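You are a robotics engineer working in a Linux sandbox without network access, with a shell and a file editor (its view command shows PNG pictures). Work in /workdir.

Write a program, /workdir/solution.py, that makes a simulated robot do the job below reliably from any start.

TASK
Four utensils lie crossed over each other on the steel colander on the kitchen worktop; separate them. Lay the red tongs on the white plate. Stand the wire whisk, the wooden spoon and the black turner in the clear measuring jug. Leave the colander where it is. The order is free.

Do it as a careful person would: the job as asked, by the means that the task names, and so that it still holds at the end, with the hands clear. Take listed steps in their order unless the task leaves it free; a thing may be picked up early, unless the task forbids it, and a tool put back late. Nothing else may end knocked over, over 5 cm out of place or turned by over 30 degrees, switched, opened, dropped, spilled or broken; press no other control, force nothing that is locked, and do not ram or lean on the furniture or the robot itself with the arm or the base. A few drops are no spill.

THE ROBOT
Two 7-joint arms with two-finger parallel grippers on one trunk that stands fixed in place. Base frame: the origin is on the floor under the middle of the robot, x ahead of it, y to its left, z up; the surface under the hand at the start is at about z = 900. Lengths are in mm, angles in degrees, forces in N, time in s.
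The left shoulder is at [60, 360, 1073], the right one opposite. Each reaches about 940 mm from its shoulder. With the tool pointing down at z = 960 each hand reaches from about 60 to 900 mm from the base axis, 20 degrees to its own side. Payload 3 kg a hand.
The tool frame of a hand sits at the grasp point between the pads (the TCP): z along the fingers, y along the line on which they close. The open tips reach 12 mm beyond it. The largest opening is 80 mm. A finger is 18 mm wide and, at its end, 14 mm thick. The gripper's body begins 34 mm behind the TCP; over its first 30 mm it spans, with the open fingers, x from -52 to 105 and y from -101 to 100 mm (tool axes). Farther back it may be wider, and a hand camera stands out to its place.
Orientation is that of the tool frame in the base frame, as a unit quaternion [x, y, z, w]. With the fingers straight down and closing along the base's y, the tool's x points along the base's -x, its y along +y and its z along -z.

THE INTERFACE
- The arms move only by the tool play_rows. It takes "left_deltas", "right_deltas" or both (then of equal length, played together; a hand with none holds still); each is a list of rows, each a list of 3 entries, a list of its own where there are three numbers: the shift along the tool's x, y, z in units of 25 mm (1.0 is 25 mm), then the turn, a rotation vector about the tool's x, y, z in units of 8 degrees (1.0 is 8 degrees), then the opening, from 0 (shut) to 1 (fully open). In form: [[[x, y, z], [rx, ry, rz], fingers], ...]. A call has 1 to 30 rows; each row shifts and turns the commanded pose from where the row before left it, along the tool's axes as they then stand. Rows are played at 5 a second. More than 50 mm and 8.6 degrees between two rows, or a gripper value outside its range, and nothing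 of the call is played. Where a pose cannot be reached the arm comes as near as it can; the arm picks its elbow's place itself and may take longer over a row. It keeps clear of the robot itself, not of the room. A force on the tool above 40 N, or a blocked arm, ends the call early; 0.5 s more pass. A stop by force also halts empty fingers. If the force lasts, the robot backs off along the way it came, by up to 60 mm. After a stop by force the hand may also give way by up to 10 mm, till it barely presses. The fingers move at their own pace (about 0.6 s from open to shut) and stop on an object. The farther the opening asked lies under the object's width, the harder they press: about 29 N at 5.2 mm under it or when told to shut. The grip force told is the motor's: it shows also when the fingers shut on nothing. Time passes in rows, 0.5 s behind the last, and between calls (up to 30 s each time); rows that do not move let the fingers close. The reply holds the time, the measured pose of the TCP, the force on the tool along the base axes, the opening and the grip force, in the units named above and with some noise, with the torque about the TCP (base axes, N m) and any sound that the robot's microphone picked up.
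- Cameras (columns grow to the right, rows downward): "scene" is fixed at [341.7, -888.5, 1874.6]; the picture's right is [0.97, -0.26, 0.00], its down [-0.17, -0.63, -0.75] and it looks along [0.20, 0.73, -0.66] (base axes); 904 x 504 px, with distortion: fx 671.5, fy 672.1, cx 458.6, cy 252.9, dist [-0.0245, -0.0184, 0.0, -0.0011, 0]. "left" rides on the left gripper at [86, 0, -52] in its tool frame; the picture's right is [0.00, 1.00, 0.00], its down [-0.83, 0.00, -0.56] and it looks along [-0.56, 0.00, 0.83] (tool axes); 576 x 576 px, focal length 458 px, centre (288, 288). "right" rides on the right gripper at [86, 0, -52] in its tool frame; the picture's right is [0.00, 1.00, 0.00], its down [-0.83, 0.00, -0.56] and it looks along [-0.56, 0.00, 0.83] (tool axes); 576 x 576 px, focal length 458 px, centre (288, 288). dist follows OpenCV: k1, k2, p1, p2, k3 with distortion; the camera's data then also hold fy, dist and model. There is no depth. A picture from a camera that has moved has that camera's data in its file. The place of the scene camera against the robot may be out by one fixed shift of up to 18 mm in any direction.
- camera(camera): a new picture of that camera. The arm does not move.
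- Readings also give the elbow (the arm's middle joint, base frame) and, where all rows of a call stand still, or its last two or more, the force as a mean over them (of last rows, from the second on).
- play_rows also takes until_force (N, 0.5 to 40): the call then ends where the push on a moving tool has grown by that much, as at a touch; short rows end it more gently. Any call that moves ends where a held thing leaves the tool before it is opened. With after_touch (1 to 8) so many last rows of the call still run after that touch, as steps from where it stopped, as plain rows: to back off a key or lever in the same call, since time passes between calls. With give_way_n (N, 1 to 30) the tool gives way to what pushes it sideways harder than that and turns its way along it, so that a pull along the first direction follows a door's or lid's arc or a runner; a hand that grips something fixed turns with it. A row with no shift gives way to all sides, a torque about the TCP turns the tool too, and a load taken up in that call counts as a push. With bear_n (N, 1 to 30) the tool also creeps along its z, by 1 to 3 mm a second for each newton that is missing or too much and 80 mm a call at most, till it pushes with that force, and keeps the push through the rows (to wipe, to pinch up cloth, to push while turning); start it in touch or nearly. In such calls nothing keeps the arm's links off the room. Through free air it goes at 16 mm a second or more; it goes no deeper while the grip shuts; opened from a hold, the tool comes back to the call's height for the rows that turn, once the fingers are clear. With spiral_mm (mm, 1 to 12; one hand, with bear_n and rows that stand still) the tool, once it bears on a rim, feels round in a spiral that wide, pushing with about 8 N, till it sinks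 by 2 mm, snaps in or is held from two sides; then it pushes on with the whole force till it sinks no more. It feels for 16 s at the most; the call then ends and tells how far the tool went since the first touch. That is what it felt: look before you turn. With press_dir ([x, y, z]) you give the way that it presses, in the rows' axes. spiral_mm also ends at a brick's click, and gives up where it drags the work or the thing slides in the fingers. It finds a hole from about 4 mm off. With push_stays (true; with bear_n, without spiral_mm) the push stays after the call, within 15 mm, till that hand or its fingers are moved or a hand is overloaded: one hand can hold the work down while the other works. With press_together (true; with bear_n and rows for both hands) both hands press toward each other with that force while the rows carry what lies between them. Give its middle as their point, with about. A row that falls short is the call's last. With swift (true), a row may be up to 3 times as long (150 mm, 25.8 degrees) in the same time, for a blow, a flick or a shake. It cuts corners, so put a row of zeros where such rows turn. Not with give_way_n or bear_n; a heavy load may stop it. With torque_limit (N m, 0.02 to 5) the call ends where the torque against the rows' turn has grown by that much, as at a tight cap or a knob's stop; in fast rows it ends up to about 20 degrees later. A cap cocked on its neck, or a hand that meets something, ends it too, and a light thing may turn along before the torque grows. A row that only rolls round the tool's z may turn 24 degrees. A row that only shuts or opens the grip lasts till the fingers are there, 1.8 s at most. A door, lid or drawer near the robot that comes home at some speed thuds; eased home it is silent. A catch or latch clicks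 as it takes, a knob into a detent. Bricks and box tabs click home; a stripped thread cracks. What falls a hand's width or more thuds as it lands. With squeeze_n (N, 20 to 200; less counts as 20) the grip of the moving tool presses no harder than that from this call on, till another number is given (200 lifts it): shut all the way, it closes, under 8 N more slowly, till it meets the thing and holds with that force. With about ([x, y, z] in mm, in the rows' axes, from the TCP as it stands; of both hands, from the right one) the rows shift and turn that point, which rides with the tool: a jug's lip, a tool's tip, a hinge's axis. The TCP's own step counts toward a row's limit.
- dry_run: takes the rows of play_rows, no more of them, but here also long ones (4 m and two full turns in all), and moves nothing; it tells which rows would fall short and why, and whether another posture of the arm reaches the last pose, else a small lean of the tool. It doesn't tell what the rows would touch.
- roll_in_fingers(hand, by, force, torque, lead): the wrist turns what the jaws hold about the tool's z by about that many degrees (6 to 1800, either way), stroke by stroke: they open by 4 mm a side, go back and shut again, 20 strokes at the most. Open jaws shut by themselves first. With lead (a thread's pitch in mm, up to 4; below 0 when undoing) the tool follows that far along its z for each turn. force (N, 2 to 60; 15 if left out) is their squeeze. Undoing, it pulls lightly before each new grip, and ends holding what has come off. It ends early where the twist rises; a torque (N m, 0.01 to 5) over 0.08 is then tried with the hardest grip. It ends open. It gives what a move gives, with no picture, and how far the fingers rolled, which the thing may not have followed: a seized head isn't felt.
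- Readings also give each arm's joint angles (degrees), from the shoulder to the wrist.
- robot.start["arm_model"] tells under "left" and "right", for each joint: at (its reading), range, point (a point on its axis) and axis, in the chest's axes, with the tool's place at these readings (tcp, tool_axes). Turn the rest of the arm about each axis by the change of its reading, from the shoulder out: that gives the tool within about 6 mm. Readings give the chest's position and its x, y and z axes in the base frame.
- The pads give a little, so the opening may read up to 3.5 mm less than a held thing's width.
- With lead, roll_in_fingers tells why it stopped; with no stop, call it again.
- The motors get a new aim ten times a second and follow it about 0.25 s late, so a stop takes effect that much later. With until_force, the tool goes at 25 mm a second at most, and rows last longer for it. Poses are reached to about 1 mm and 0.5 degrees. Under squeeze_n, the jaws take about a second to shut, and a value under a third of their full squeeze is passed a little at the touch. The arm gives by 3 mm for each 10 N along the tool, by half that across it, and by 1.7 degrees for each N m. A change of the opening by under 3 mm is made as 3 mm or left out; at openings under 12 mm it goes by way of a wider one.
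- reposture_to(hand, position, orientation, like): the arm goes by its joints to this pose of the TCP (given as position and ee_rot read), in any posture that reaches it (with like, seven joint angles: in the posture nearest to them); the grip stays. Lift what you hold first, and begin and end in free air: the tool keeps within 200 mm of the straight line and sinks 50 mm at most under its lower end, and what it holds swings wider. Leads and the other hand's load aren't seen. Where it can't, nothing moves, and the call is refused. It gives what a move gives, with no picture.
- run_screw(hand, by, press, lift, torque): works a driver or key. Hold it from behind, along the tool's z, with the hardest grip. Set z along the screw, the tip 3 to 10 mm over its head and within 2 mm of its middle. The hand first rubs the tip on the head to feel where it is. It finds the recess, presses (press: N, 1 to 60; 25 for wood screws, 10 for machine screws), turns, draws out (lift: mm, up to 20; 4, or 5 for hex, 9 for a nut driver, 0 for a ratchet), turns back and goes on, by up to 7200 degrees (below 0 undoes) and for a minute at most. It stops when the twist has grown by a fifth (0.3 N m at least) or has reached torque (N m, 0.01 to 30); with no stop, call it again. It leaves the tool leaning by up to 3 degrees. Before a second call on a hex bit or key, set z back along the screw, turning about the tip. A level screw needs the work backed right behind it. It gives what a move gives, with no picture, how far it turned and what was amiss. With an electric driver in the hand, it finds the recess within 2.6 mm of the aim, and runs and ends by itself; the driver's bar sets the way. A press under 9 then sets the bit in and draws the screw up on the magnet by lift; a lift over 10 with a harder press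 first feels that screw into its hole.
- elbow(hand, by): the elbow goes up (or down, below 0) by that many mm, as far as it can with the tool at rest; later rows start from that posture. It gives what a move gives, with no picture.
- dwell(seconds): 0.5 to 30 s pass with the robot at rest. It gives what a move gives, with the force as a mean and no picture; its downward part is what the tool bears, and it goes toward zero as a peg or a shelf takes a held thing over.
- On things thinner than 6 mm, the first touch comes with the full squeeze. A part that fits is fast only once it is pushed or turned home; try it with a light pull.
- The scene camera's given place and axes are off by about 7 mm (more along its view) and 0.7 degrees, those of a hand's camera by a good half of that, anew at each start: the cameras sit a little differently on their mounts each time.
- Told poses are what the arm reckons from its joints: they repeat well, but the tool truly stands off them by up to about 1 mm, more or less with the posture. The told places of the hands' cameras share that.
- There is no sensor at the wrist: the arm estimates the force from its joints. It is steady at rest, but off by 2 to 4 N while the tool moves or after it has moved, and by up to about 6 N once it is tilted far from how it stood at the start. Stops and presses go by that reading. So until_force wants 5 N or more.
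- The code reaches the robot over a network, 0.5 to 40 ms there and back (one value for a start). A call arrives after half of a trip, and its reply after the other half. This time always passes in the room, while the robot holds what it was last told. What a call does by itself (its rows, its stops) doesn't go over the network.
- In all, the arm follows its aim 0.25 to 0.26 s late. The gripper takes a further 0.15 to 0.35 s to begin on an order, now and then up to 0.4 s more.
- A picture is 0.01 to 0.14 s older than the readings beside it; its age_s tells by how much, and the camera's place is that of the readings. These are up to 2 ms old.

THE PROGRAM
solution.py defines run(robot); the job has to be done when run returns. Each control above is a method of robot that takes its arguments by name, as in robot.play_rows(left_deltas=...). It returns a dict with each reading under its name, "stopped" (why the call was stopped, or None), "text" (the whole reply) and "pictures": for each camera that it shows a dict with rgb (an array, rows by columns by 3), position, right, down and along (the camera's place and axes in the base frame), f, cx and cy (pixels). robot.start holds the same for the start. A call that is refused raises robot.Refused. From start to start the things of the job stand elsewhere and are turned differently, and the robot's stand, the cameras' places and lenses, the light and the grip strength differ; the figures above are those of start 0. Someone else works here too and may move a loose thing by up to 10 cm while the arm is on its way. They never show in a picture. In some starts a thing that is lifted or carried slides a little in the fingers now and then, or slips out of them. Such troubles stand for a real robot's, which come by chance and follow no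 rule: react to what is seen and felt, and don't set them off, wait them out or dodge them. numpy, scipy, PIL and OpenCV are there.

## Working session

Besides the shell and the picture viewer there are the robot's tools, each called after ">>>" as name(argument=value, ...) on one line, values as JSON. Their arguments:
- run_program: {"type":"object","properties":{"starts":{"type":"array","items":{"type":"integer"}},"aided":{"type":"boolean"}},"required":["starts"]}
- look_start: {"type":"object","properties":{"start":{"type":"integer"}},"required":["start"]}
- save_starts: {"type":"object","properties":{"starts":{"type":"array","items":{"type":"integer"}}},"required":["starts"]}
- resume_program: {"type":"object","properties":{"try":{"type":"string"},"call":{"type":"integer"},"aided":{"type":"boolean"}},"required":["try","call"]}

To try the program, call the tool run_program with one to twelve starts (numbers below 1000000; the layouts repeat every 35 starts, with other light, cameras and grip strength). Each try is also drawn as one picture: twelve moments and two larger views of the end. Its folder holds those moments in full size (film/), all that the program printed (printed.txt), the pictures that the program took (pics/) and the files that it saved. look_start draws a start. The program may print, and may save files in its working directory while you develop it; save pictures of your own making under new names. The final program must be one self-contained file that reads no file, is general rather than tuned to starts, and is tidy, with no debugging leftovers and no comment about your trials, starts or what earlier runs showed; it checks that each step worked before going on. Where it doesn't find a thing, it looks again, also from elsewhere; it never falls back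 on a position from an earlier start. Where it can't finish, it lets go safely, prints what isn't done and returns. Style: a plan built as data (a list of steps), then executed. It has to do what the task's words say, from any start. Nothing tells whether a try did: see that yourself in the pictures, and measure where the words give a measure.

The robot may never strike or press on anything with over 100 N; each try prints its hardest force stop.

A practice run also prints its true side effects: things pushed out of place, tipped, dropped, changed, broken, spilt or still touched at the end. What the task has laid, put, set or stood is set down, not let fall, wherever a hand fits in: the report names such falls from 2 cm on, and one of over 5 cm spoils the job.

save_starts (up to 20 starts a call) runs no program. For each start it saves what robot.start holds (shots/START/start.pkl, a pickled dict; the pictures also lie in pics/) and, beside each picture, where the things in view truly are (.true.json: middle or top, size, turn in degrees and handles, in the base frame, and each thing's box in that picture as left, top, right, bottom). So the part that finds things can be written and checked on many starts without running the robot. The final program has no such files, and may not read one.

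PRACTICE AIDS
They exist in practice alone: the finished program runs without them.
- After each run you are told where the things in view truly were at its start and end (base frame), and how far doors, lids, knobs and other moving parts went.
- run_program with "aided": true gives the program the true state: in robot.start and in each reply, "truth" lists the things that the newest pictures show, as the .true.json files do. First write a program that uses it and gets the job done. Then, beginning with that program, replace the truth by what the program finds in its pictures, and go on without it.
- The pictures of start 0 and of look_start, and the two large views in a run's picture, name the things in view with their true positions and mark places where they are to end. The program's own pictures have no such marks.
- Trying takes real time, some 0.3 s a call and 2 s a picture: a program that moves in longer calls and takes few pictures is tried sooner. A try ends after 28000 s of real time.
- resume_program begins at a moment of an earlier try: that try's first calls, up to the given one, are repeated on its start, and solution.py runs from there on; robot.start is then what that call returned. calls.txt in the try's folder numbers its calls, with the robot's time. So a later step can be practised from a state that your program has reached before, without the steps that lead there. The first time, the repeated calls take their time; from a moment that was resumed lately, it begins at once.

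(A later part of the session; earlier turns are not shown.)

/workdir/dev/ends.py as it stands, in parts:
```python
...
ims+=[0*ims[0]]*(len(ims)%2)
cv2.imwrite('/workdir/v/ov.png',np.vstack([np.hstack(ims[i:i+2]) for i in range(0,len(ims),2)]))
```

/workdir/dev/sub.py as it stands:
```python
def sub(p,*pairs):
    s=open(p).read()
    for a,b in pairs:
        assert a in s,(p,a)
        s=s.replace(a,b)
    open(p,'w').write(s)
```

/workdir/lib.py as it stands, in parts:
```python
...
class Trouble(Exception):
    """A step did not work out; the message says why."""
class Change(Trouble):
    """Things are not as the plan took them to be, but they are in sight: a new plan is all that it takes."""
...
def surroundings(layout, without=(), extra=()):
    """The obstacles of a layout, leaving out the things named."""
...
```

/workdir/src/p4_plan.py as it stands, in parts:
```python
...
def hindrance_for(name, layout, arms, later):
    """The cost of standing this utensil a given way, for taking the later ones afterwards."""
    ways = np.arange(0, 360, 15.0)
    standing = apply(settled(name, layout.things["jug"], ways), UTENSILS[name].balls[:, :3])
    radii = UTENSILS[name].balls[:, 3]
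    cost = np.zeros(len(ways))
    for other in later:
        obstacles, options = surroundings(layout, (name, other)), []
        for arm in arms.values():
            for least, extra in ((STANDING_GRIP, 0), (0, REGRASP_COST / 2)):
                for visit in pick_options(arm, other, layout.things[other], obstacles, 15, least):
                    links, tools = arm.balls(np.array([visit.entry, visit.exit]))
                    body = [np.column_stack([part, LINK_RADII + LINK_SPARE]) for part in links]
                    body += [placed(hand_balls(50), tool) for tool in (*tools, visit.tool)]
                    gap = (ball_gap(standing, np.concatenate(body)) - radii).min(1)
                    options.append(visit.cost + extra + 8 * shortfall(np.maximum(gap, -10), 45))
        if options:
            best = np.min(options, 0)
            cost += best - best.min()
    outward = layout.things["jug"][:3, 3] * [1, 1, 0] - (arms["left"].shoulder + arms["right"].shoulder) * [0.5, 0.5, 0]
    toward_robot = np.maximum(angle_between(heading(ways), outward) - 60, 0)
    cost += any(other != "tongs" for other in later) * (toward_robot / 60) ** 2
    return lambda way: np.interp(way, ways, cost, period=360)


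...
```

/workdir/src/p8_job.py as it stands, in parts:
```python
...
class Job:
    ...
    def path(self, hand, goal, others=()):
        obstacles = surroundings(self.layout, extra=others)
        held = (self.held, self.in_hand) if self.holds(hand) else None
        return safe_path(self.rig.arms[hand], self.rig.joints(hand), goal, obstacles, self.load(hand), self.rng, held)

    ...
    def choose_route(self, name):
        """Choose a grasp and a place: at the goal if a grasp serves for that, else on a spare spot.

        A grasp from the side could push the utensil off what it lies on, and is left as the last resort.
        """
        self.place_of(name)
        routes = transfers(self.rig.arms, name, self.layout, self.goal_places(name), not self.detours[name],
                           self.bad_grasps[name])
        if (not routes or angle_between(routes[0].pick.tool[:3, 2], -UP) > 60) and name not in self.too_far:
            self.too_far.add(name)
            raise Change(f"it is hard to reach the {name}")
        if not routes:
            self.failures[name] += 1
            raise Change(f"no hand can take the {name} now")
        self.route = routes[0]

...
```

```bash
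cd /workdir && python3 - <<'E'
import sys;sys.path.insert(0,'dev')
from sub import sub
sub('src/p4_plan.py',
('''    cost = np.zeros(len(ways))
    for other in later:
        obstacles, options = surroundings(layout, (name, other)), []
''','''    cost, obstacles = np.zeros(len(ways)), surroundings(layout, (name, *later))
    for other in later:
        options = []
'''))
sub('src/p8_job.py',('''            self.failures[name] += 1
            raise Change(f"no hand can take the {name} now")''','''            raise Trouble(f"no hand can take the {name} now")'''))
import cv2,glob,numpy as np
F=sorted(glob.glob('runs/021_start1003/film/*.png'));print(F)
ims=[cv2.imread(f) for f in F];print(ims[0].shape)
ims=[cv2.putText(cv2.resize(i,None,fx=.5,fy=.5,interpolation=cv2.INTER_AREA),f.split('/')[-1],(4,16),0,.5,(0,0,255)) for i,f in zip(ims,F)]
cv2.imwrite('v/ov.png',np.vstack([np.hstack(ims[i:i+3]) for i in range(0,12,3)]))
E
python3 build.py dev/spy.py; python3 dev/brief.py 016_start58
```

```text
['runs/021_start1003/film/00_0s.png', 'runs/021_start1003/film/01_63s.png', 'runs/021_start1003/film/02_96s.png', 'runs/021_start1003/film/03_124s.png', 'runs/021_start1003/film/04_178s.png', 'runs/021_start1003/film/05_246s.png', 'runs/021_start1003/film/06_294s.png', 'runs/021_start1003/film/07_371s.png', 'runs/021_start1003/film/08_443s.png', 'runs/021_start1003/film/09_487s.png', 'runs/021_start1003/film/10_519s.png', 'runs/021_start1003/film/11_573s.png']
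(400, 640, 3)
== 016_start58
  #0 survey 
  #12 to r155p-10r0:0.1 plate h16 > h16 h15 
  #60 wh r250p0r30:2.5 jug h26? h10? h6? h3 > CP h2? h2? h2 h2 
  #123 sp r181p0r20:0.2 jug h1 > h2 h2 h2 
  #175 tu l181p10r0:0.3 jug h3 > h3 h4 h6 
  real 1743 cpu 244
```

View /workdir/v/ov.png

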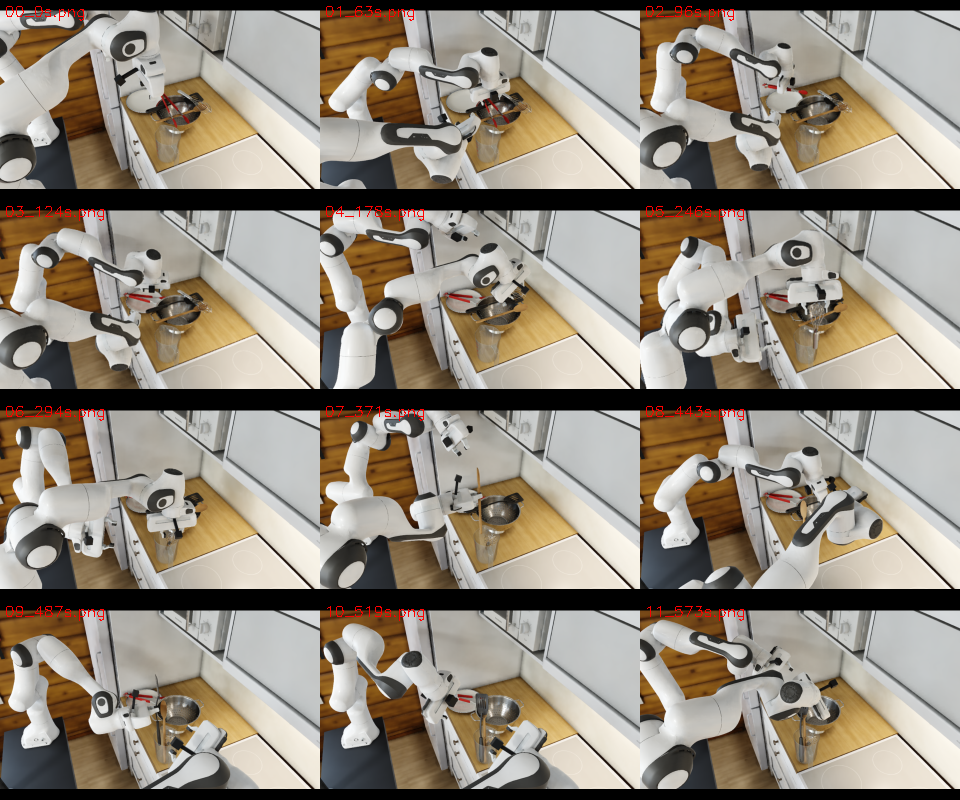

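```bash
cd /workdir && python3 - <<'E'
import itertools
L=[l.split() for l in open('runs/021_start1003/calls.txt') if l[0].isdigit()]
out=[]
for k,g in itertools.groupby(L,key=lambda l:l[3]):
    g=list(g);out.append(f"{g[0][0]}{k[0].upper()}{len(g)}@{float(g[0][1]):.0f}")
print(' '.join(out))
E
ls runs/021_start1003/pics | grep png | tr '\n' ' ' | sed 's/\.png//g; s/_left/l/g; s/_right/r/g; s/_scene/s/g'
```

```text
1C3@1 4R4@14 8C2@19 10R2@22 12C1@24 13P1@55 14R5@57 19C3@63 22P5@69 27C3@77 30R7@85 37C3@96 40P2@103 42C3@105 45P4@111 49C3@117 52R2@124 54C3@126 57P1@150 58R9@152 67C3@164 70P5@171 75C3@178 78R2@181 80C1@182 81P1@190 82C3@190 85R7@210 92C3@228 95R6@232 101C1@240 102P1@246 103R5@260 108C3@264 111R3@267 114C1@269 115P2@275 117C3@278 120R3@281 123C1@285 124P2@290 126C3@294 129R2@298 131C1@300 132P2@306 134C3@307 137R2@315 139C3@316 142P1@330 143R7@332 150C3@341 153P5@347 158C3@354 161R6@362 167C3@371 170P2@377 172C3@380 175P2@388 177C3@392 180P2@400 182C3@402 185R3@411 188C3@414 191P1@427 192R11@429 203C3@442 206P5@449 211C3@456 214R8@461 222C3@477 225P2@483 227C3@486 230P2@493 232C3@497 235P2@503 237C3@505 240R2@517 242C3@519 245P1@529 246R7@531 253C3@542 256P2@549 258C3@549 261P1@553 262R5@556 267C1@563 268R1@565 269C2@565 271R4@568 275C1@573
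000l 000r 000s 001l 002r 003s 010l 011r 014r 023l 024r 025s 033l 034r 035s 046l 047r 048s 052l 053r 054s 060l 061r 062s 066l 067r 068s 081l 082r 083s 090l 091r 092s 095l 098l 099r 100s 110l 111r 112s 119l 128l 129r 130s 134l 138l 139r 140s 144l 148l 149r 150s 153l 156l 157r 158s 161l 162r 163s 173l 174r 175s 181l 182r 183s 190l 191r 192s 195l 196r 197s 200l 201r 202s 205l 206r 207s 211l 212r 213s 227l 228r 229s 235l 236r 237s 246l 247r 248s 251l 252r 253s 256l 257r 258s 261l 262r 263s 266l 267r 268s 277l 278r 279s 282l 283r 284s 291l 293l 294r 299r 
```

```bash
cd /workdir && ls && wc -l src/*.py && cat src/p8_job.py
```

```text
__pycache__
build.py
dev
digest.py
lib.py
mont.py
o1.txt
o2.txt
pics
runs
shots
showlooks.py
solution.py
src
start0
t1.py
t2.py
t3.py
t4.py
t5.py
t6.py
tab.py
tab2.py
v
    97 src/p0_head.py
   126 src/p1_arm.py
    83 src/p2_things.py
   204 src/p3_world.py
   457 src/p4_plan.py
    69 src/p5_rig.py
   255 src/p6_views.py
   370 src/p7_eyes.py
   518 src/p8_job.py
  2179 total


# ---------------------------------------------------------------------------------- the job

GOALS = {"tongs": "plate", "whisk": "jug", "spoon": "jug", "turner": "jug"}
TOUCH = 10.0                # force at which a move near things is given up
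SLIGHT = 14.0               # a change that moves the hand up to this far is made up for without planning anew
RINGS = {"colander": [(165, 1035)], "plate": [(145, 925)], "jug": [(55, 900), (95, 1045), (120, 1150)]}
SEARCH_SPOTS = [(-440, -450), (-440, -150), (-150, -150), (-150, -450), (-420, -800), (-170, -800)]     # kitchen frame


def slope_liking(best):
    """The cost of looking down at another slope than the best."""
    return lambda sights: ((np.degrees(np.arcsin(-sights[:, 2])) - best) / 25) ** 2


def rings(centre, sizes):
    """Points on level circles (radius, height) round a centre."""
    return centre + np.concatenate([radius * heading(np.arange(0, 360, 45.0)) + height * UP
                                    for radius, height in sizes])


def stray(tool, planned):
    """The farthest that any part of the hand stands from where it was to be."""
    balls = hand_balls(40)[:, :3]
    return np.linalg.norm(apply(tool, balls) - apply(planned, balls), axis=1).max()


class Job:
    """The actions that a plan is made of.  Each raises Trouble if it did not work."""

    def __init__(self, robot):
        self.rig = Rig(robot)
        self.layout = Layout()
        self.eyes = Eyes(self.rig, self.layout)
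        self.rng = np.random.default_rng(0)
        self.route = None           # how the present utensil is to be moved
        self.visit = None           # the part of that route which is under way
        self.held = None            # the utensil's name, while it is in a hand
        self.in_hand = None         # its pose in the tool frame, as last seen
        self.way_back = None        # a hand that is in among the things, and the pose to which it can draw back
        self.in_doubt = True        # whether everything has to be looked at before work goes on
        self.failures = Counter()
        self.detours = Counter()    # how often each utensil was laid down for a new grasp
        self.too_far = set()        # the utensils that are hard to reach as things lie now
        self.slid = set()           # those that have been tried for bringing another nearer
        self.bad_grasps = defaultdict(list)         # where along each utensil a grasp has failed

    # ------------------------------------------------------------------ moving

    def holds(self, hand):
        return self.held is not None and hand == self.route.pick.hand

    def load(self, hand):
        """Balls round the hand and what it holds, in the tool frame."""
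        if self.holds(hand):
            return np.concatenate([hand_balls(self.route.pick.grasp.width), held_balls(self.held, self.in_hand)])
        return hand_balls(self.rig.asked[hand])

    def body(self, hand):
        return np.concatenate([self.rig.body(hand), placed(self.load(hand), self.rig.tool(hand)) + [0, 0, 0, 10]])

    def path(self, hand, goal, others=()):
        obstacles = surroundings(self.layout, extra=others)
        held = (self.held, self.in_hand) if self.holds(hand) else None
        return safe_path(self.rig.arms[hand], self.rig.joints(hand), goal, obstacles, self.load(hand), self.rng, held)

    def travel(self, hand, goals):
        """Go to the first of these postures to which there is a way; gives whether there was one."""
        for berth in (0, 30, 60):
            others = [self.body(OTHER[hand]) + [0, 0, 0, berth]]
            path = next(filter(None, (self.path(hand, goal, others) for goal in goals[:4])), None)
            if path is None:
                break
            try:
                self.check_move(hand, self.rig.swing(hand, path, 35 - berth / 3))
                return True
            except self.rig.robot.Refused:
                continue
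        return False

    def enter(self, name, visit):
        """Post the idle hand and go to where the visit begins.  If that hand bars the way, it stands aside first."""
        hand, self.visit = visit.hand, visit
        self.post_observer(name)
        if not self.travel(hand, [visit.entry]):
            path = self.path(hand, visit.entry)
            if path is None:
                raise Trouble(f"no way for the {hand} arm")
            self.post_observer(name, np.concatenate([joint_line(a, b)[::15] for a, b in zip(path, path[1:])]))
            self.check_move(hand, self.rig.swing(hand, path, 25))
            self.post_observer(name)
        self.way_back = hand, self.rig.tool(hand)

    def glide(self, hand, target, **options):
        self.check_move(hand, self.rig.glide(hand, target, **options))

    def check_move(self, hand, stopped):
        if self.holds(hand) and self.rig.width(hand) < 3:
            name, self.held = self.held, None
            self.way_back = self.way_back and (hand, backed(self.rig.tool(hand), APPROACH))
            raise Trouble(f"the {name} slipped out of the fingers")
        if stopped:
            raise Trouble(f"the {hand} arm was stopped: {stopped}")

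    def release(self, at):
        """Open as wide as there is room for and draw back, leaving the utensil to come to rest at this pose."""
        hand, opening = self.route.pick.hand, self.route.pick.grasp.opening
        way_out, obstacles = backed(self.rig.tool(hand), np.linspace([0], [APPROACH], 4)), surroundings(self.layout)
        while opening < 80 and obstacles.gap_at(way_out, finger_balls(opening + 4)).min() > 5:
            opening += 4
        self.layout.things[self.held], self.held, self.way_back = at, None, None
        self.rig.fingers(hand, opening)
        self.glide(hand, way_out[-1], speed=40)

    # ------------------------------------------------------------------ looking

    def place_of(self, name):
        if name not in self.layout.things:
            raise Trouble(f"the {name} is not in sight")
        return self.layout.things[name]

    def look(self, *needed):
        """Follow all things in new pictures.  Those needed must not have gone from where they were."""
        self.eyes.renew_views()
        if self.held:
            self.see_in_hand()
        self.eyes.follow_all()
        for name in self.eyes.missed.intersection(needed):
            raise Trouble(f"the {name} is no longer where it was")

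    def see_in_hand(self):
        """Find how the held utensil lies in the fingers, from two sides if one leaves a doubt or it has swung far."""
        hand, old = self.route.pick.hand, self.in_hand
        self.in_hand, sure = self.eyes.find_in_hand(hand, self.held, old)
        if not sure or angle_between(self.in_hand[:3, 0], self.route.pick.grasp.in_hand[:3, 0]) > 30:
            self.post_observer(self.held, [self.rig.joints(hand)], elsewhere=True)
            self.eyes.add_views([OTHER[hand]])
            self.in_hand, _ = self.eyes.find_in_hand(hand, self.held, old)

    def outline(self, vessel):
        """Points that span a vessel and what lies on it or stands in it."""
        return rings(self.place_of(vessel)[:3, 3], RINGS[vessel])

    def nearer_hand(self, points):
        return min(HANDS, key=lambda hand: np.linalg.norm(self.rig.arms[hand].shoulder - points.mean(0)))

    def watch(self, hand, points, liking, keep_out=()):
        """Bring the hand's camera to where it shows the points, clear of keep_out; gives whether it got there."""
        if self.rig.asked[hand] < 80 and surroundings(self.layout).gap_at(self.rig.tool(hand), finger_balls(80)) > 8:
            self.rig.fingers(hand, 80)
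        others = [self.body(OTHER[hand]), *keep_out]
        blockers = np.concatenate(keep_out or others) - [0, 0, 0, 25]
        if "colander" in self.layout.things:
            blockers = np.concatenate([blockers, placed(COLANDER_BULK, self.layout.things["colander"])])
        obstacles = surroundings(self.layout, extra=[balls + [0, 0, 0, 25] for balls in others])
        return self.travel(hand, look_postures(self.rig.arms[hand], self.rig.mounts[hand], points, blockers, liking,
                                               obstacles, self.rig.joints(hand)))

    def second_opinion(self, hand, points):
        """Look at the points from another side than the other hand does."""
        other = unit(points.mean(0) - self.rig.camera(OTHER[hand])[:3, 3])
        from_above = slope_liking(55)
        self.watch(hand, points, lambda sights: from_above(sights) + 4 * shortfall(angle_between(sights, other), 70))

    def post_observer(self, name, way=(), elsewhere=False):
        """Let the idle hand watch the present visit from the side, clear of it and of the other arm's postures way."""
        visit, idle, length = self.visit, OTHER[self.visit.hand], UTENSILS[name].length
        raised = self.rig.tool(visit.hand) @ self.in_hand if elsewhere else shifted(visit.at, visit.rise)
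        points = np.concatenate([on_axis(visit.at, 0, 70, 140), on_axis(raised, 0, 40, 80, 140, length)])
        keep_out = [self.rig.body(visit.hand, joints) for joints in (visit.entry, visit.exit, *way)]
        keep_out.append(placed(UTENSILS[name].balls, raised) * [1, 1, 1, 0] + [0, 0, 0, 25])
        present = unit(points.mean(0) - self.rig.camera(idle)[:3, 3])

        def liking(sights):
            return (slope_liking(48)(sights) + 3 * shortfall(np.abs(sights @ visit.tool[:3, 1]), 0.7)
                    + 12 * elsewhere * shortfall(angle_between(sights, present), 55))

        self.watch(idle, points, liking, keep_out)
        body = self.rig.body(idle, spare=0)
        if (ball_gap(body[:, :3], np.concatenate(keep_out)) < body[:, 3]).any():
            raise Trouble(f"the {idle} arm cannot make way")

    def look_around(self, names):
        """Look from elsewhere for as long as any of these things is missing."""
        for spot in apply(self.layout.kitchen, np.column_stack([SEARCH_SPOTS, np.zeros(len(SEARCH_SPOTS))])):
            missing = [name for name in names if name not in self.layout.things]
            if not missing:
                return
            points = rings(spot, [(170, TOP)])
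            hand = self.nearer_hand(points)
            self.watch(hand, points, slope_liking(65))
            self.eyes.add_views([hand, "scene"])
            self.eyes.update(missing)

    def find_kitchen(self):
        """Find the worktop; if need be, the hands turn where they are to show more."""
        starts = {hand: self.rig.tool(hand) for hand in HANDS}
        for twist in (0, 30, -30):
            if twist:
                for hand in HANDS:
                    self.glide(hand, starts[hand] @ pose(rotation=turn("z", twist)), until_force=TOUCH)
                self.eyes.add_views()
            if self.eyes.find_kitchen():
                return
        raise Trouble("the worktop is not in sight")

    # ------------------------------------------------------------------ actions

    def back_off(self):
        """Draw a hand that is in among the things back the way it came."""
        if self.way_back:
            (hand, tool), self.way_back = self.way_back, None
            if not self.held:
                self.rig.fingers(hand, self.route.pick.grasp.opening)
            self.glide(hand, tool, until_force=2 * TOUCH)

    def survey(self):
        """Find everything: the vessels from afar, then the utensils from close by."""
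        self.eyes.renew_views()
        if self.layout.kitchen is None:
            self.find_kitchen()
        self.eyes.update(VESSELS)
        self.look_around(VESSELS)
        jug, colander = self.outline("jug"), self.outline("colander")
        hand = self.nearer_hand(jug)
        if any(goal == "jug" and self.is_done(name) for name, goal in GOALS.items()):
            self.watch(hand, jug, slope_liking(55))
            self.second_opinion(OTHER[hand], jug)
            self.eyes.add_views([OTHER[hand]])
        else:
            self.watch(hand, jug[:16], slope_liking(70))
        self.watch(OTHER[hand], colander, slope_liking(55))
        self.eyes.add_views(HANDS)
        self.second_opinion(hand, colander)
        self.eyes.add_views([hand])
        self.eyes.update()
        self.eyes.adjust()
        self.look_around([name for name in LOOKING_ORDER if not self.failures[name] > 2])
        self.in_doubt = False

    def goal_places(self, name):
        for vessel in VESSELS:
            self.place_of(vessel)
        later = [other for other in self.left_to_do() if other != name and other in self.layout.things]
        return goal_places(name, self.layout, self.rig.arms, later)

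    def choose_route(self, name):
        """Choose a grasp and a place: at the goal if a grasp serves for that, else on a spare spot.

        A grasp from the side could push the utensil off what it lies on, and is left as the last resort.
        """
        self.place_of(name)
        routes = transfers(self.rig.arms, name, self.layout, self.goal_places(name), not self.detours[name],
                           self.bad_grasps[name])
        if (not routes or angle_between(routes[0].pick.tool[:3, 2], -UP) > 60) and name not in self.too_far:
            self.too_far.add(name)
            raise Change(f"it is hard to reach the {name}")
        if not routes:
            raise Trouble(f"no hand can take the {name} now")
        self.route = routes[0]

    def choose_slide(self, name):
        """Choose a grasp and a shift by which this utensil brings what lies on it nearer."""
        self.too_far.clear()
        self.slid.add(name)
        routes = slides(self.rig.arms, name, self.lying_on(name)[0], self.layout)
        if not routes:
            raise Change(f"the {name} cannot bring anything nearer")
        self.route = routes[0]

    def grasp_for(self, places):
        """The grasp to reckon with.  A utensil that hangs down in the fingers swings back as it is laid flat."""
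        grasp, along = self.route.pick.grasp, inverse(self.in_hand)[0, 3]
        slide = on_axis(self.in_hand, along)[0] - on_axis(grasp.in_hand, along)[0]
        return replace(grasp, in_hand=self.in_hand if places.where == "jug" else shifted(grasp.in_hand, slide))

    def choose_place(self, name):
        """Choose anew where to set the held utensil down: at its goal if the grasp allows, else on a spare spot."""
        hand = self.route.pick.hand
        choices = [self.goal_places(name), spare_places(name, self.layout, self.rig.arms.values())]
        for places in choices[::-1] if self.failures[name] > 1 + 2 * self.detours[name] else choices:
            grasp = self.grasp_for(places)
            places.rises += apart(name, grasp.in_hand, self.in_hand) * UP
            visits = place_options(self.rig.arms[hand], name, grasp, places, surroundings(self.layout),
                                   self.rig.joints(hand))
            if visits:
                self.route = replace(self.route, place=visits[0], places=places)
                return
        raise Trouble(f"no place for the {name} as it is held")

    def approach(self, name):
        """Bring the open hand before the utensil, and correct the grasp by what is seen from there."""
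        pick = self.route.pick
        self.rig.fingers(pick.hand, pick.grasp.opening)
        self.enter(name, pick)
        self.look(name)
        at = realigned(pick.at, self.place_of(name))
        tool = at @ inverse(pick.grasp.met)
        room = grasping_gap(tool[None], [pick.grasp], name == "tongs", surroundings(self.layout, (name,)))[0]
        if stray(tool, pick.tool) > SLIGHT or room < -1:
            self.way_back = None
            raise Change(f"the {name} does not lie as it seemed to")
        self.route.pick = replace(pick, at=at, tool=tool, leave=shifted(tool, (pick.leave - pick.tool)[:3, 3]))

    def grip(self, name):
        pick, hand = self.route.pick, self.route.pick.hand
        self.bad_grasps[name].append(pick.grasp.along)
        self.glide(hand, backed(pick.tool, APPROACH - 12))
        self.glide(hand, pick.tool, until_force=TOUCH)
        self.rig.fingers(hand, 0)
        if self.rig.width(hand) < 3:
            raise Trouble(f"the fingers shut on nothing at the {name}")
        self.held, self.in_hand = name, pick.grasp.in_hand
        del self.layout.things[name]
        self.too_far.clear()

    def slide(self, name):
        """Slide the gripped utensil over the rim, raised just enough to bear what lies on it, and let go."""
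        pick, shift = self.route.pick, -self.route.place.rise
        for offset in (BEARING * UP, shift + BEARING * UP):
            if self.rig.glide(pick.hand, shifted(pick.tool, offset), speed=20, until_force=TOUCH):
                break
        moved = (self.rig.tool(pick.hand) - pick.tool)[:3, 3] * [1, 1, 0]
        self.rig.glide(pick.hand, shifted(pick.tool, moved), speed=20, until_force=TOUCH)
        self.release(shifted(pick.at, moved))
        self.bad_grasps[name].pop()
        self.look()

    def lift(self, name):
        """Lift the gripped utensil, the higher for as long as it sinks in the fingers."""
        hand = self.route.pick.hand
        self.glide(hand, self.route.pick.leave, speed=40)
        self.way_back = None
        for _ in range(3):
            obstacles, before = surroundings(self.layout, extra=[self.body(OTHER[hand])]), self.in_hand
            self.glide(hand, headroom(self.rig.arms[hand], self.rig.joints(hand), obstacles, self.load(hand)))
            self.look()
            if angle_between(self.in_hand[:3, 0], before[:3, 0]) < 6:
                break
        self.bad_grasps[name].pop()

    def drift(self):
        """How far the vessel for which the route is bound has moved since the route was chosen."""
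        places = self.route.places
        return self.place_of(places.where)[:3, 3] - places.centre if places.where in VESSELS else np.zeros(3)

    def aim(self, name):
        """The tool pose at which to let go, or None if the utensil or its goal is too far from what was planned."""
        place, places = self.route.place, self.route.places
        at, in_hand = shifted(place.at, self.drift()), self.grasp_for(places).in_hand
        way_down = shifted(at, np.outer(np.linspace(0.2, 1, 5), place.rise))
        room = surroundings(self.layout, (places.where,)).gap_at(way_down, UTENSILS[name].balls).min()
        tool, sag = at @ inverse(in_hand), apart(name, in_hand, self.in_hand)
        return tool if stray(tool, place.tool) <= SLIGHT and room > -3 and sag < place.rise[2] - 45 else None

    def line_up(self, name):
        """Bring the held utensil part of the way down onto its place; gives the tool pose at which to let go."""
        hand = self.route.pick.hand
        for _ in range(6):
            if self.aim(name) is None:
                self.back_off()
                self.choose_place(name)
            self.enter(name, self.route.place)
            where, rise = self.route.places.where, self.route.place.rise
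            self.look(where)
            if (tool := self.aim(name)) is None:
                continue
            self.way_back = hand, shifted(tool, rise)
            self.glide(hand, shifted(tool, rise))
            self.glide(hand, shifted(tool, 0.6 * rise), until_force=TOUCH)
            self.look(where)
            if (tool := self.aim(name)) is not None:
                return tool
        raise Trouble(f"the {name} could not be lined up")

    def put(self, name):
        """Set the held utensil down; in the jug it is let go only once it is seen to reach down into it."""
        tool = self.line_up(name)
        hand, places = self.route.pick.hand, self.route.places
        self.glide(hand, shifted(tool, 0.5 * self.route.place.rise), until_force=TOUCH)
        stopped = self.rig.glide(hand, tool, until_force=TOUCH)
        self.check_move(hand, stopped if stray(self.rig.tool(hand), tool) > SLIGHT else None)
        at = shifted(self.route.place.at, self.drift())
        if places.where == "jug":
            self.look()
            at = self.rig.tool(hand) @ self.in_hand
            if not self.is_at_goal(name, at):
                raise Trouble(f"the {name} did not go down into the jug")
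            at = settled(name, self.place_of("jug"), lean_way(self.place_of("jug"), at))
        self.release(at)
        self.detours[name] += places.where not in VESSELS
        self.look()

    def inspect(self, name):
        """Look from close by at the utensil that was set down, and see whether it is at its goal."""
        place, where = self.route.place, self.route.places.where
        points = self.outline(where) if where in VESSELS else on_axis(place.at, -40, UTENSILS[name].length + 40)
        self.second_opinion(place.hand, points)
        self.look(*GOALS)
        if name not in self.eyes.seen or (where in VESSELS and not self.is_done(name)):
            raise Trouble(f"the {name} is not seen at the {where}")
        if where not in VESSELS:
            raise Change(f"the {name} was laid down for a new grasp")

    def let_go(self):
        """If nothing better can be done with a held utensil: lower it till it touches something, and open."""
        if self.held:
            hand = self.route.pick.hand
            tool = self.rig.tool(hand)
            self.rig.glide(hand, shifted(tool, (TOP - tool[2, 3]) * UP), until_force=TOUCH)
            self.release(self.rig.tool(hand) @ self.in_hand)

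    def withdraw(self):
        """Take any hand that is still close to something away from it."""
        for hand in HANDS if "colander" in self.layout.things else ():
            if full_gap(self.rig.arms[hand], self.rig.joints(hand), surroundings(self.layout), self.load(hand)) < 20:
                self.watch(hand, self.outline("colander"), slope_liking(60))

    # ------------------------------------------------------------------ the state of the job

    def is_at_goal(self, name, at):
        end, middle = on_axis(at, 0, UTENSILS[name].length / 2) - self.place_of(GOALS[name])[:3, 3]
        if GOALS[name] == "plate":
            return np.hypot(*middle[:2]) < 0.55 * PLATE_RADIUS and middle[2] < PLATE_RIM + 35
        return np.hypot(*end[:2]) < JUG_MOUTH and end[2] < JUG_FLOOR + 45 and angle_between(at[:3, 0], UP) < 45

    def is_done(self, name):
        things = self.layout.things
        return name in things and GOALS[name] in things and self.is_at_goal(name, things[name])

    def left_to_do(self):
        return [name for name in GOALS if not self.is_done(name)]

    def lies_under(self, name, other):
        """Whether lifting the one utensil would lift the other."""
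        things = self.layout.things
        if name == other or name not in things or other not in things:
            return False
        own, others = (placed(UTENSILS[n].balls, things[n]) for n in (name, other))
        above, below = ((ball_gap(own[:, :3] + height * UP, others) - own[:, 3]).min() for height in (18, -18))
        return above < min(0, below)

    def lying_on(self, name):
        return [other for other in self.left_to_do() if self.lies_under(name, other)]

    def bearer_of(self, name):
        """The utensil under this one that is best slid to bring it nearer, if there is any.  It must bear no other."""
        under = [other for other in self.left_to_do() if other not in self.slid and self.lying_on(other) == [name]]
        return min(under, default=None, key=lambda other: remoteness(crossing(other, name, self.layout), self.rig.arms))


# ---------------------------------------------------------------------------------- the plan

ROUNDS = 30                 # how often a plan may be made
PATIENCE = 5                # how often one utensil, or the survey, may fail


@dataclass
class Step:
    action: str             # a method of Job
    name: str = None        # the utensil that it deals with


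ENDING = [Step("back_off"), Step("let_go"), Step("withdraw")]


def build_plan(job):
    """The steps still to do.  Utensils that lie on top come first, and those that gave trouble wait.

    If only one that is hard to reach is free, it is first brought nearer on the utensil under it.
    """
    if job.held:
        steps = [Step("back_off")] + [Step(action, job.held) for action in ("choose_place", "put", "inspect")]
        return steps if job.failures[job.held] <= PATIENCE else ENDING
    if job.in_doubt:
        return [Step("back_off"), Step("survey")] if job.failures[None] < PATIENCE else []
    given_up = [name for name in job.left_to_do() if job.failures[name] >= PATIENCE]
    waiting = [name for name in job.left_to_do()
               if not any(name == other or job.lies_under(name, other) for other in given_up)]
    plan = []
    while waiting:
        covered = [name for name in waiting if any(job.lies_under(name, other) for other in waiting)]
        name = min(waiting, key=lambda n: (n in covered, n in job.too_far, job.failures[n]))
        waiting.remove(name)
        if not plan and name in job.too_far and (bearer := job.bearer_of(name)):
            plan += [Step(action, bearer) for action in ("choose_slide", "approach", "grip", "slide")]
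            plan += [Step("survey")]
        plan += [Step(action, name) for action in ("choose_route", "approach", "grip", "lift", "put", "inspect")]
    return plan


def execute(job, plan):
    """Do the steps in order, till one does not work."""
    for step in plan:
        try:
            getattr(job, step.action)(*filter(None, [step.name]))
        except Change as change:
            print(f"Planning anew: {change}.")
            return
        except (Trouble, job.rig.robot.Refused) as trouble:
            print(f"Trouble in {step.action}: {trouble}.")
            job.failures[step.name] += 1
            job.in_doubt = True
            return


def run(robot):
    job = Job(robot)
    for _ in range(ROUNDS):
        plan = build_plan(job)
        if not plan:
            break
        execute(job, plan)
    for step in ENDING:
        execute(job, [step])
    left = [f"{name} to the {GOALS[name]}" for name in job.left_to_do()]
    print("Not done: " + ", ".join(left) if left else "All four utensils are in place.")
```

```bash
cd /workdir && cat runs/021_start1003/printed.txt; ls runs/021_start1003 runs/021_start1003/pics | head -200; sed -n 225,290p runs/021_start1003/calls.txt
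```

```text
Planning anew: it is hard to reach the spoon.
Trouble in approach: the spoon is no longer where it was.
All four utensils are in place.
runs/021_start1003:
calls.txt
film
film.png
pics
printed.txt
solution.py

runs/021_start1003/pics:
000_left.json
000_left.png
000_right.json
000_right.png
000_scene.json
000_scene.png
001_left.json
001_left.png
002_right.json
002_right.png
003_scene.json
003_scene.png
010_left.json
010_left.png
011_right.json
011_right.png
014_right.json
014_right.png
023_left.json
023_left.png
024_right.json
024_right.png
025_scene.json
025_scene.png
033_left.json
033_left.png
034_right.json
034_right.png
035_scene.json
035_scene.png
046_left.json
046_left.png
047_right.json
047_right.png
048_scene.json
048_scene.png
052_left.json
052_left.png
053_right.json
053_right.png
054_scene.json
054_scene.png
060_left.json
060_left.png
061_right.json
061_right.png
062_scene.json
062_scene.png
066_left.json
066_left.png
067_right.json
067_right.png
068_scene.json
068_scene.png
081_left.json
081_left.png
082_right.json
082_right.png
083_scene.json
083_scene.png
090_left.json
090_left.png
091_right.json
091_right.png
092_scene.json
092_scene.png
095_left.json
095_left.png
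098_left.json
098_left.png
099_right.json
099_right.png
100_scene.json
100_scene.png
110_left.json
110_left.png
111_right.json
111_right.png
112_scene.json
112_scene.png
119_left.json
119_left.png
128_left.json
128_left.png
129_right.json
129_right.png
130_scene.json
130_scene.png
134_left.json
134_left.png
138_left.json
138_left.png
139_right.json
139_right.png
140_scene.json
140_scene.png
144_left.json
144_left.png
148_left.json
148_left.png
149_right.json
149_right.png
150_scene.json
150_scene.png
153_left.json
153_left.png
156_left.json
156_left.png
157_right.json
157_right.png
158_scene.json
158_scene.png
161_left.json
161_left.png
162_right.json
162_right.png
163_scene.json
163_scene.png
173_left.json
173_left.png
174_right.json
174_right.png
175_scene.json
175_scene.png
181_left.json
181_left.png
182_right.json
182_right.png
183_scene.json
183_scene.png
190_left.json
190_left.png
191_right.json
191_right.png
192_scene.json
192_scene.png
195_left.json
195_left.png
196_right.json
196_right.png
197_scene.json
197_scene.png
200_left.json
200_left.png
201_right.json
201_right.png
202_scene.json
202_scene.png
205_left.json
205_left.png
206_right.json
206_right.png
207_scene.json
207_scene.png
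211_left.json
211_left.png
212_right.json
212_right.png
213_scene.json
213_scene.png
227_left.json
227_left.png
228_right.json
228_right.png
229_scene.json
229_scene.png
235_left.json
235_left.png
236_right.json
236_right.png
237_scene.json
237_scene.png
246_left.json
246_left.png
247_right.json
247_right.png
248_scene.json
248_scene.png
251_left.json
251_left.png
252_right.json
252_right.png
253_scene.json
253_scene.png
256_left.json
256_left.png
257_right.json
257_right.png
258_scene.json
258_scene.png
261_left.json
225 483.3 s play_rows
226 486.4 s play_rows
227 486.4 s camera
228 486.5 s camera
229 486.5 s camera
230 493.1 s play_rows
231 496.7 s play_rows
232 496.7 s camera
233 496.8 s camera
234 496.9 s camera
235 502.9 s play_rows
236 504.8 s play_rows
237 504.8 s camera
238 504.9 s camera
239 504.9 s camera
240 516.6 s reposture_to
241 518.6 s reposture_to
242 518.6 s camera
243 518.6 s camera
244 518.7 s camera
245 529.4 s play_rows
246 531.4 s reposture_to
247 533.0 s reposture_to
248 536.9 s reposture_to
249 538.2 s reposture_to
250 539.8 s reposture_to
251 540.8 s reposture_to
252 542.0 s reposture_to
253 542.0 s camera
254 542.1 s camera
255 542.1 s camera
256 548.7 s play_rows
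257 549.4 s play_rows
258 549.4 s camera
259 549.5 s camera
260 549.6 s camera
261 553.1 s play_rows
262 556.4 s reposture_to
263 557.7 s reposture_to
264 559.9 s reposture_to
265 561.3 s reposture_to
266 562.9 s reposture_to
267 562.9 s camera
268 565.2 s reposture_to
269 565.2 s camera
270 565.3 s camera
271 567.8 s reposture_to
272 569.5 s reposture_to
273 571.1 s reposture_to
274 572.7 s reposture_to
275 572.7 s camera
```

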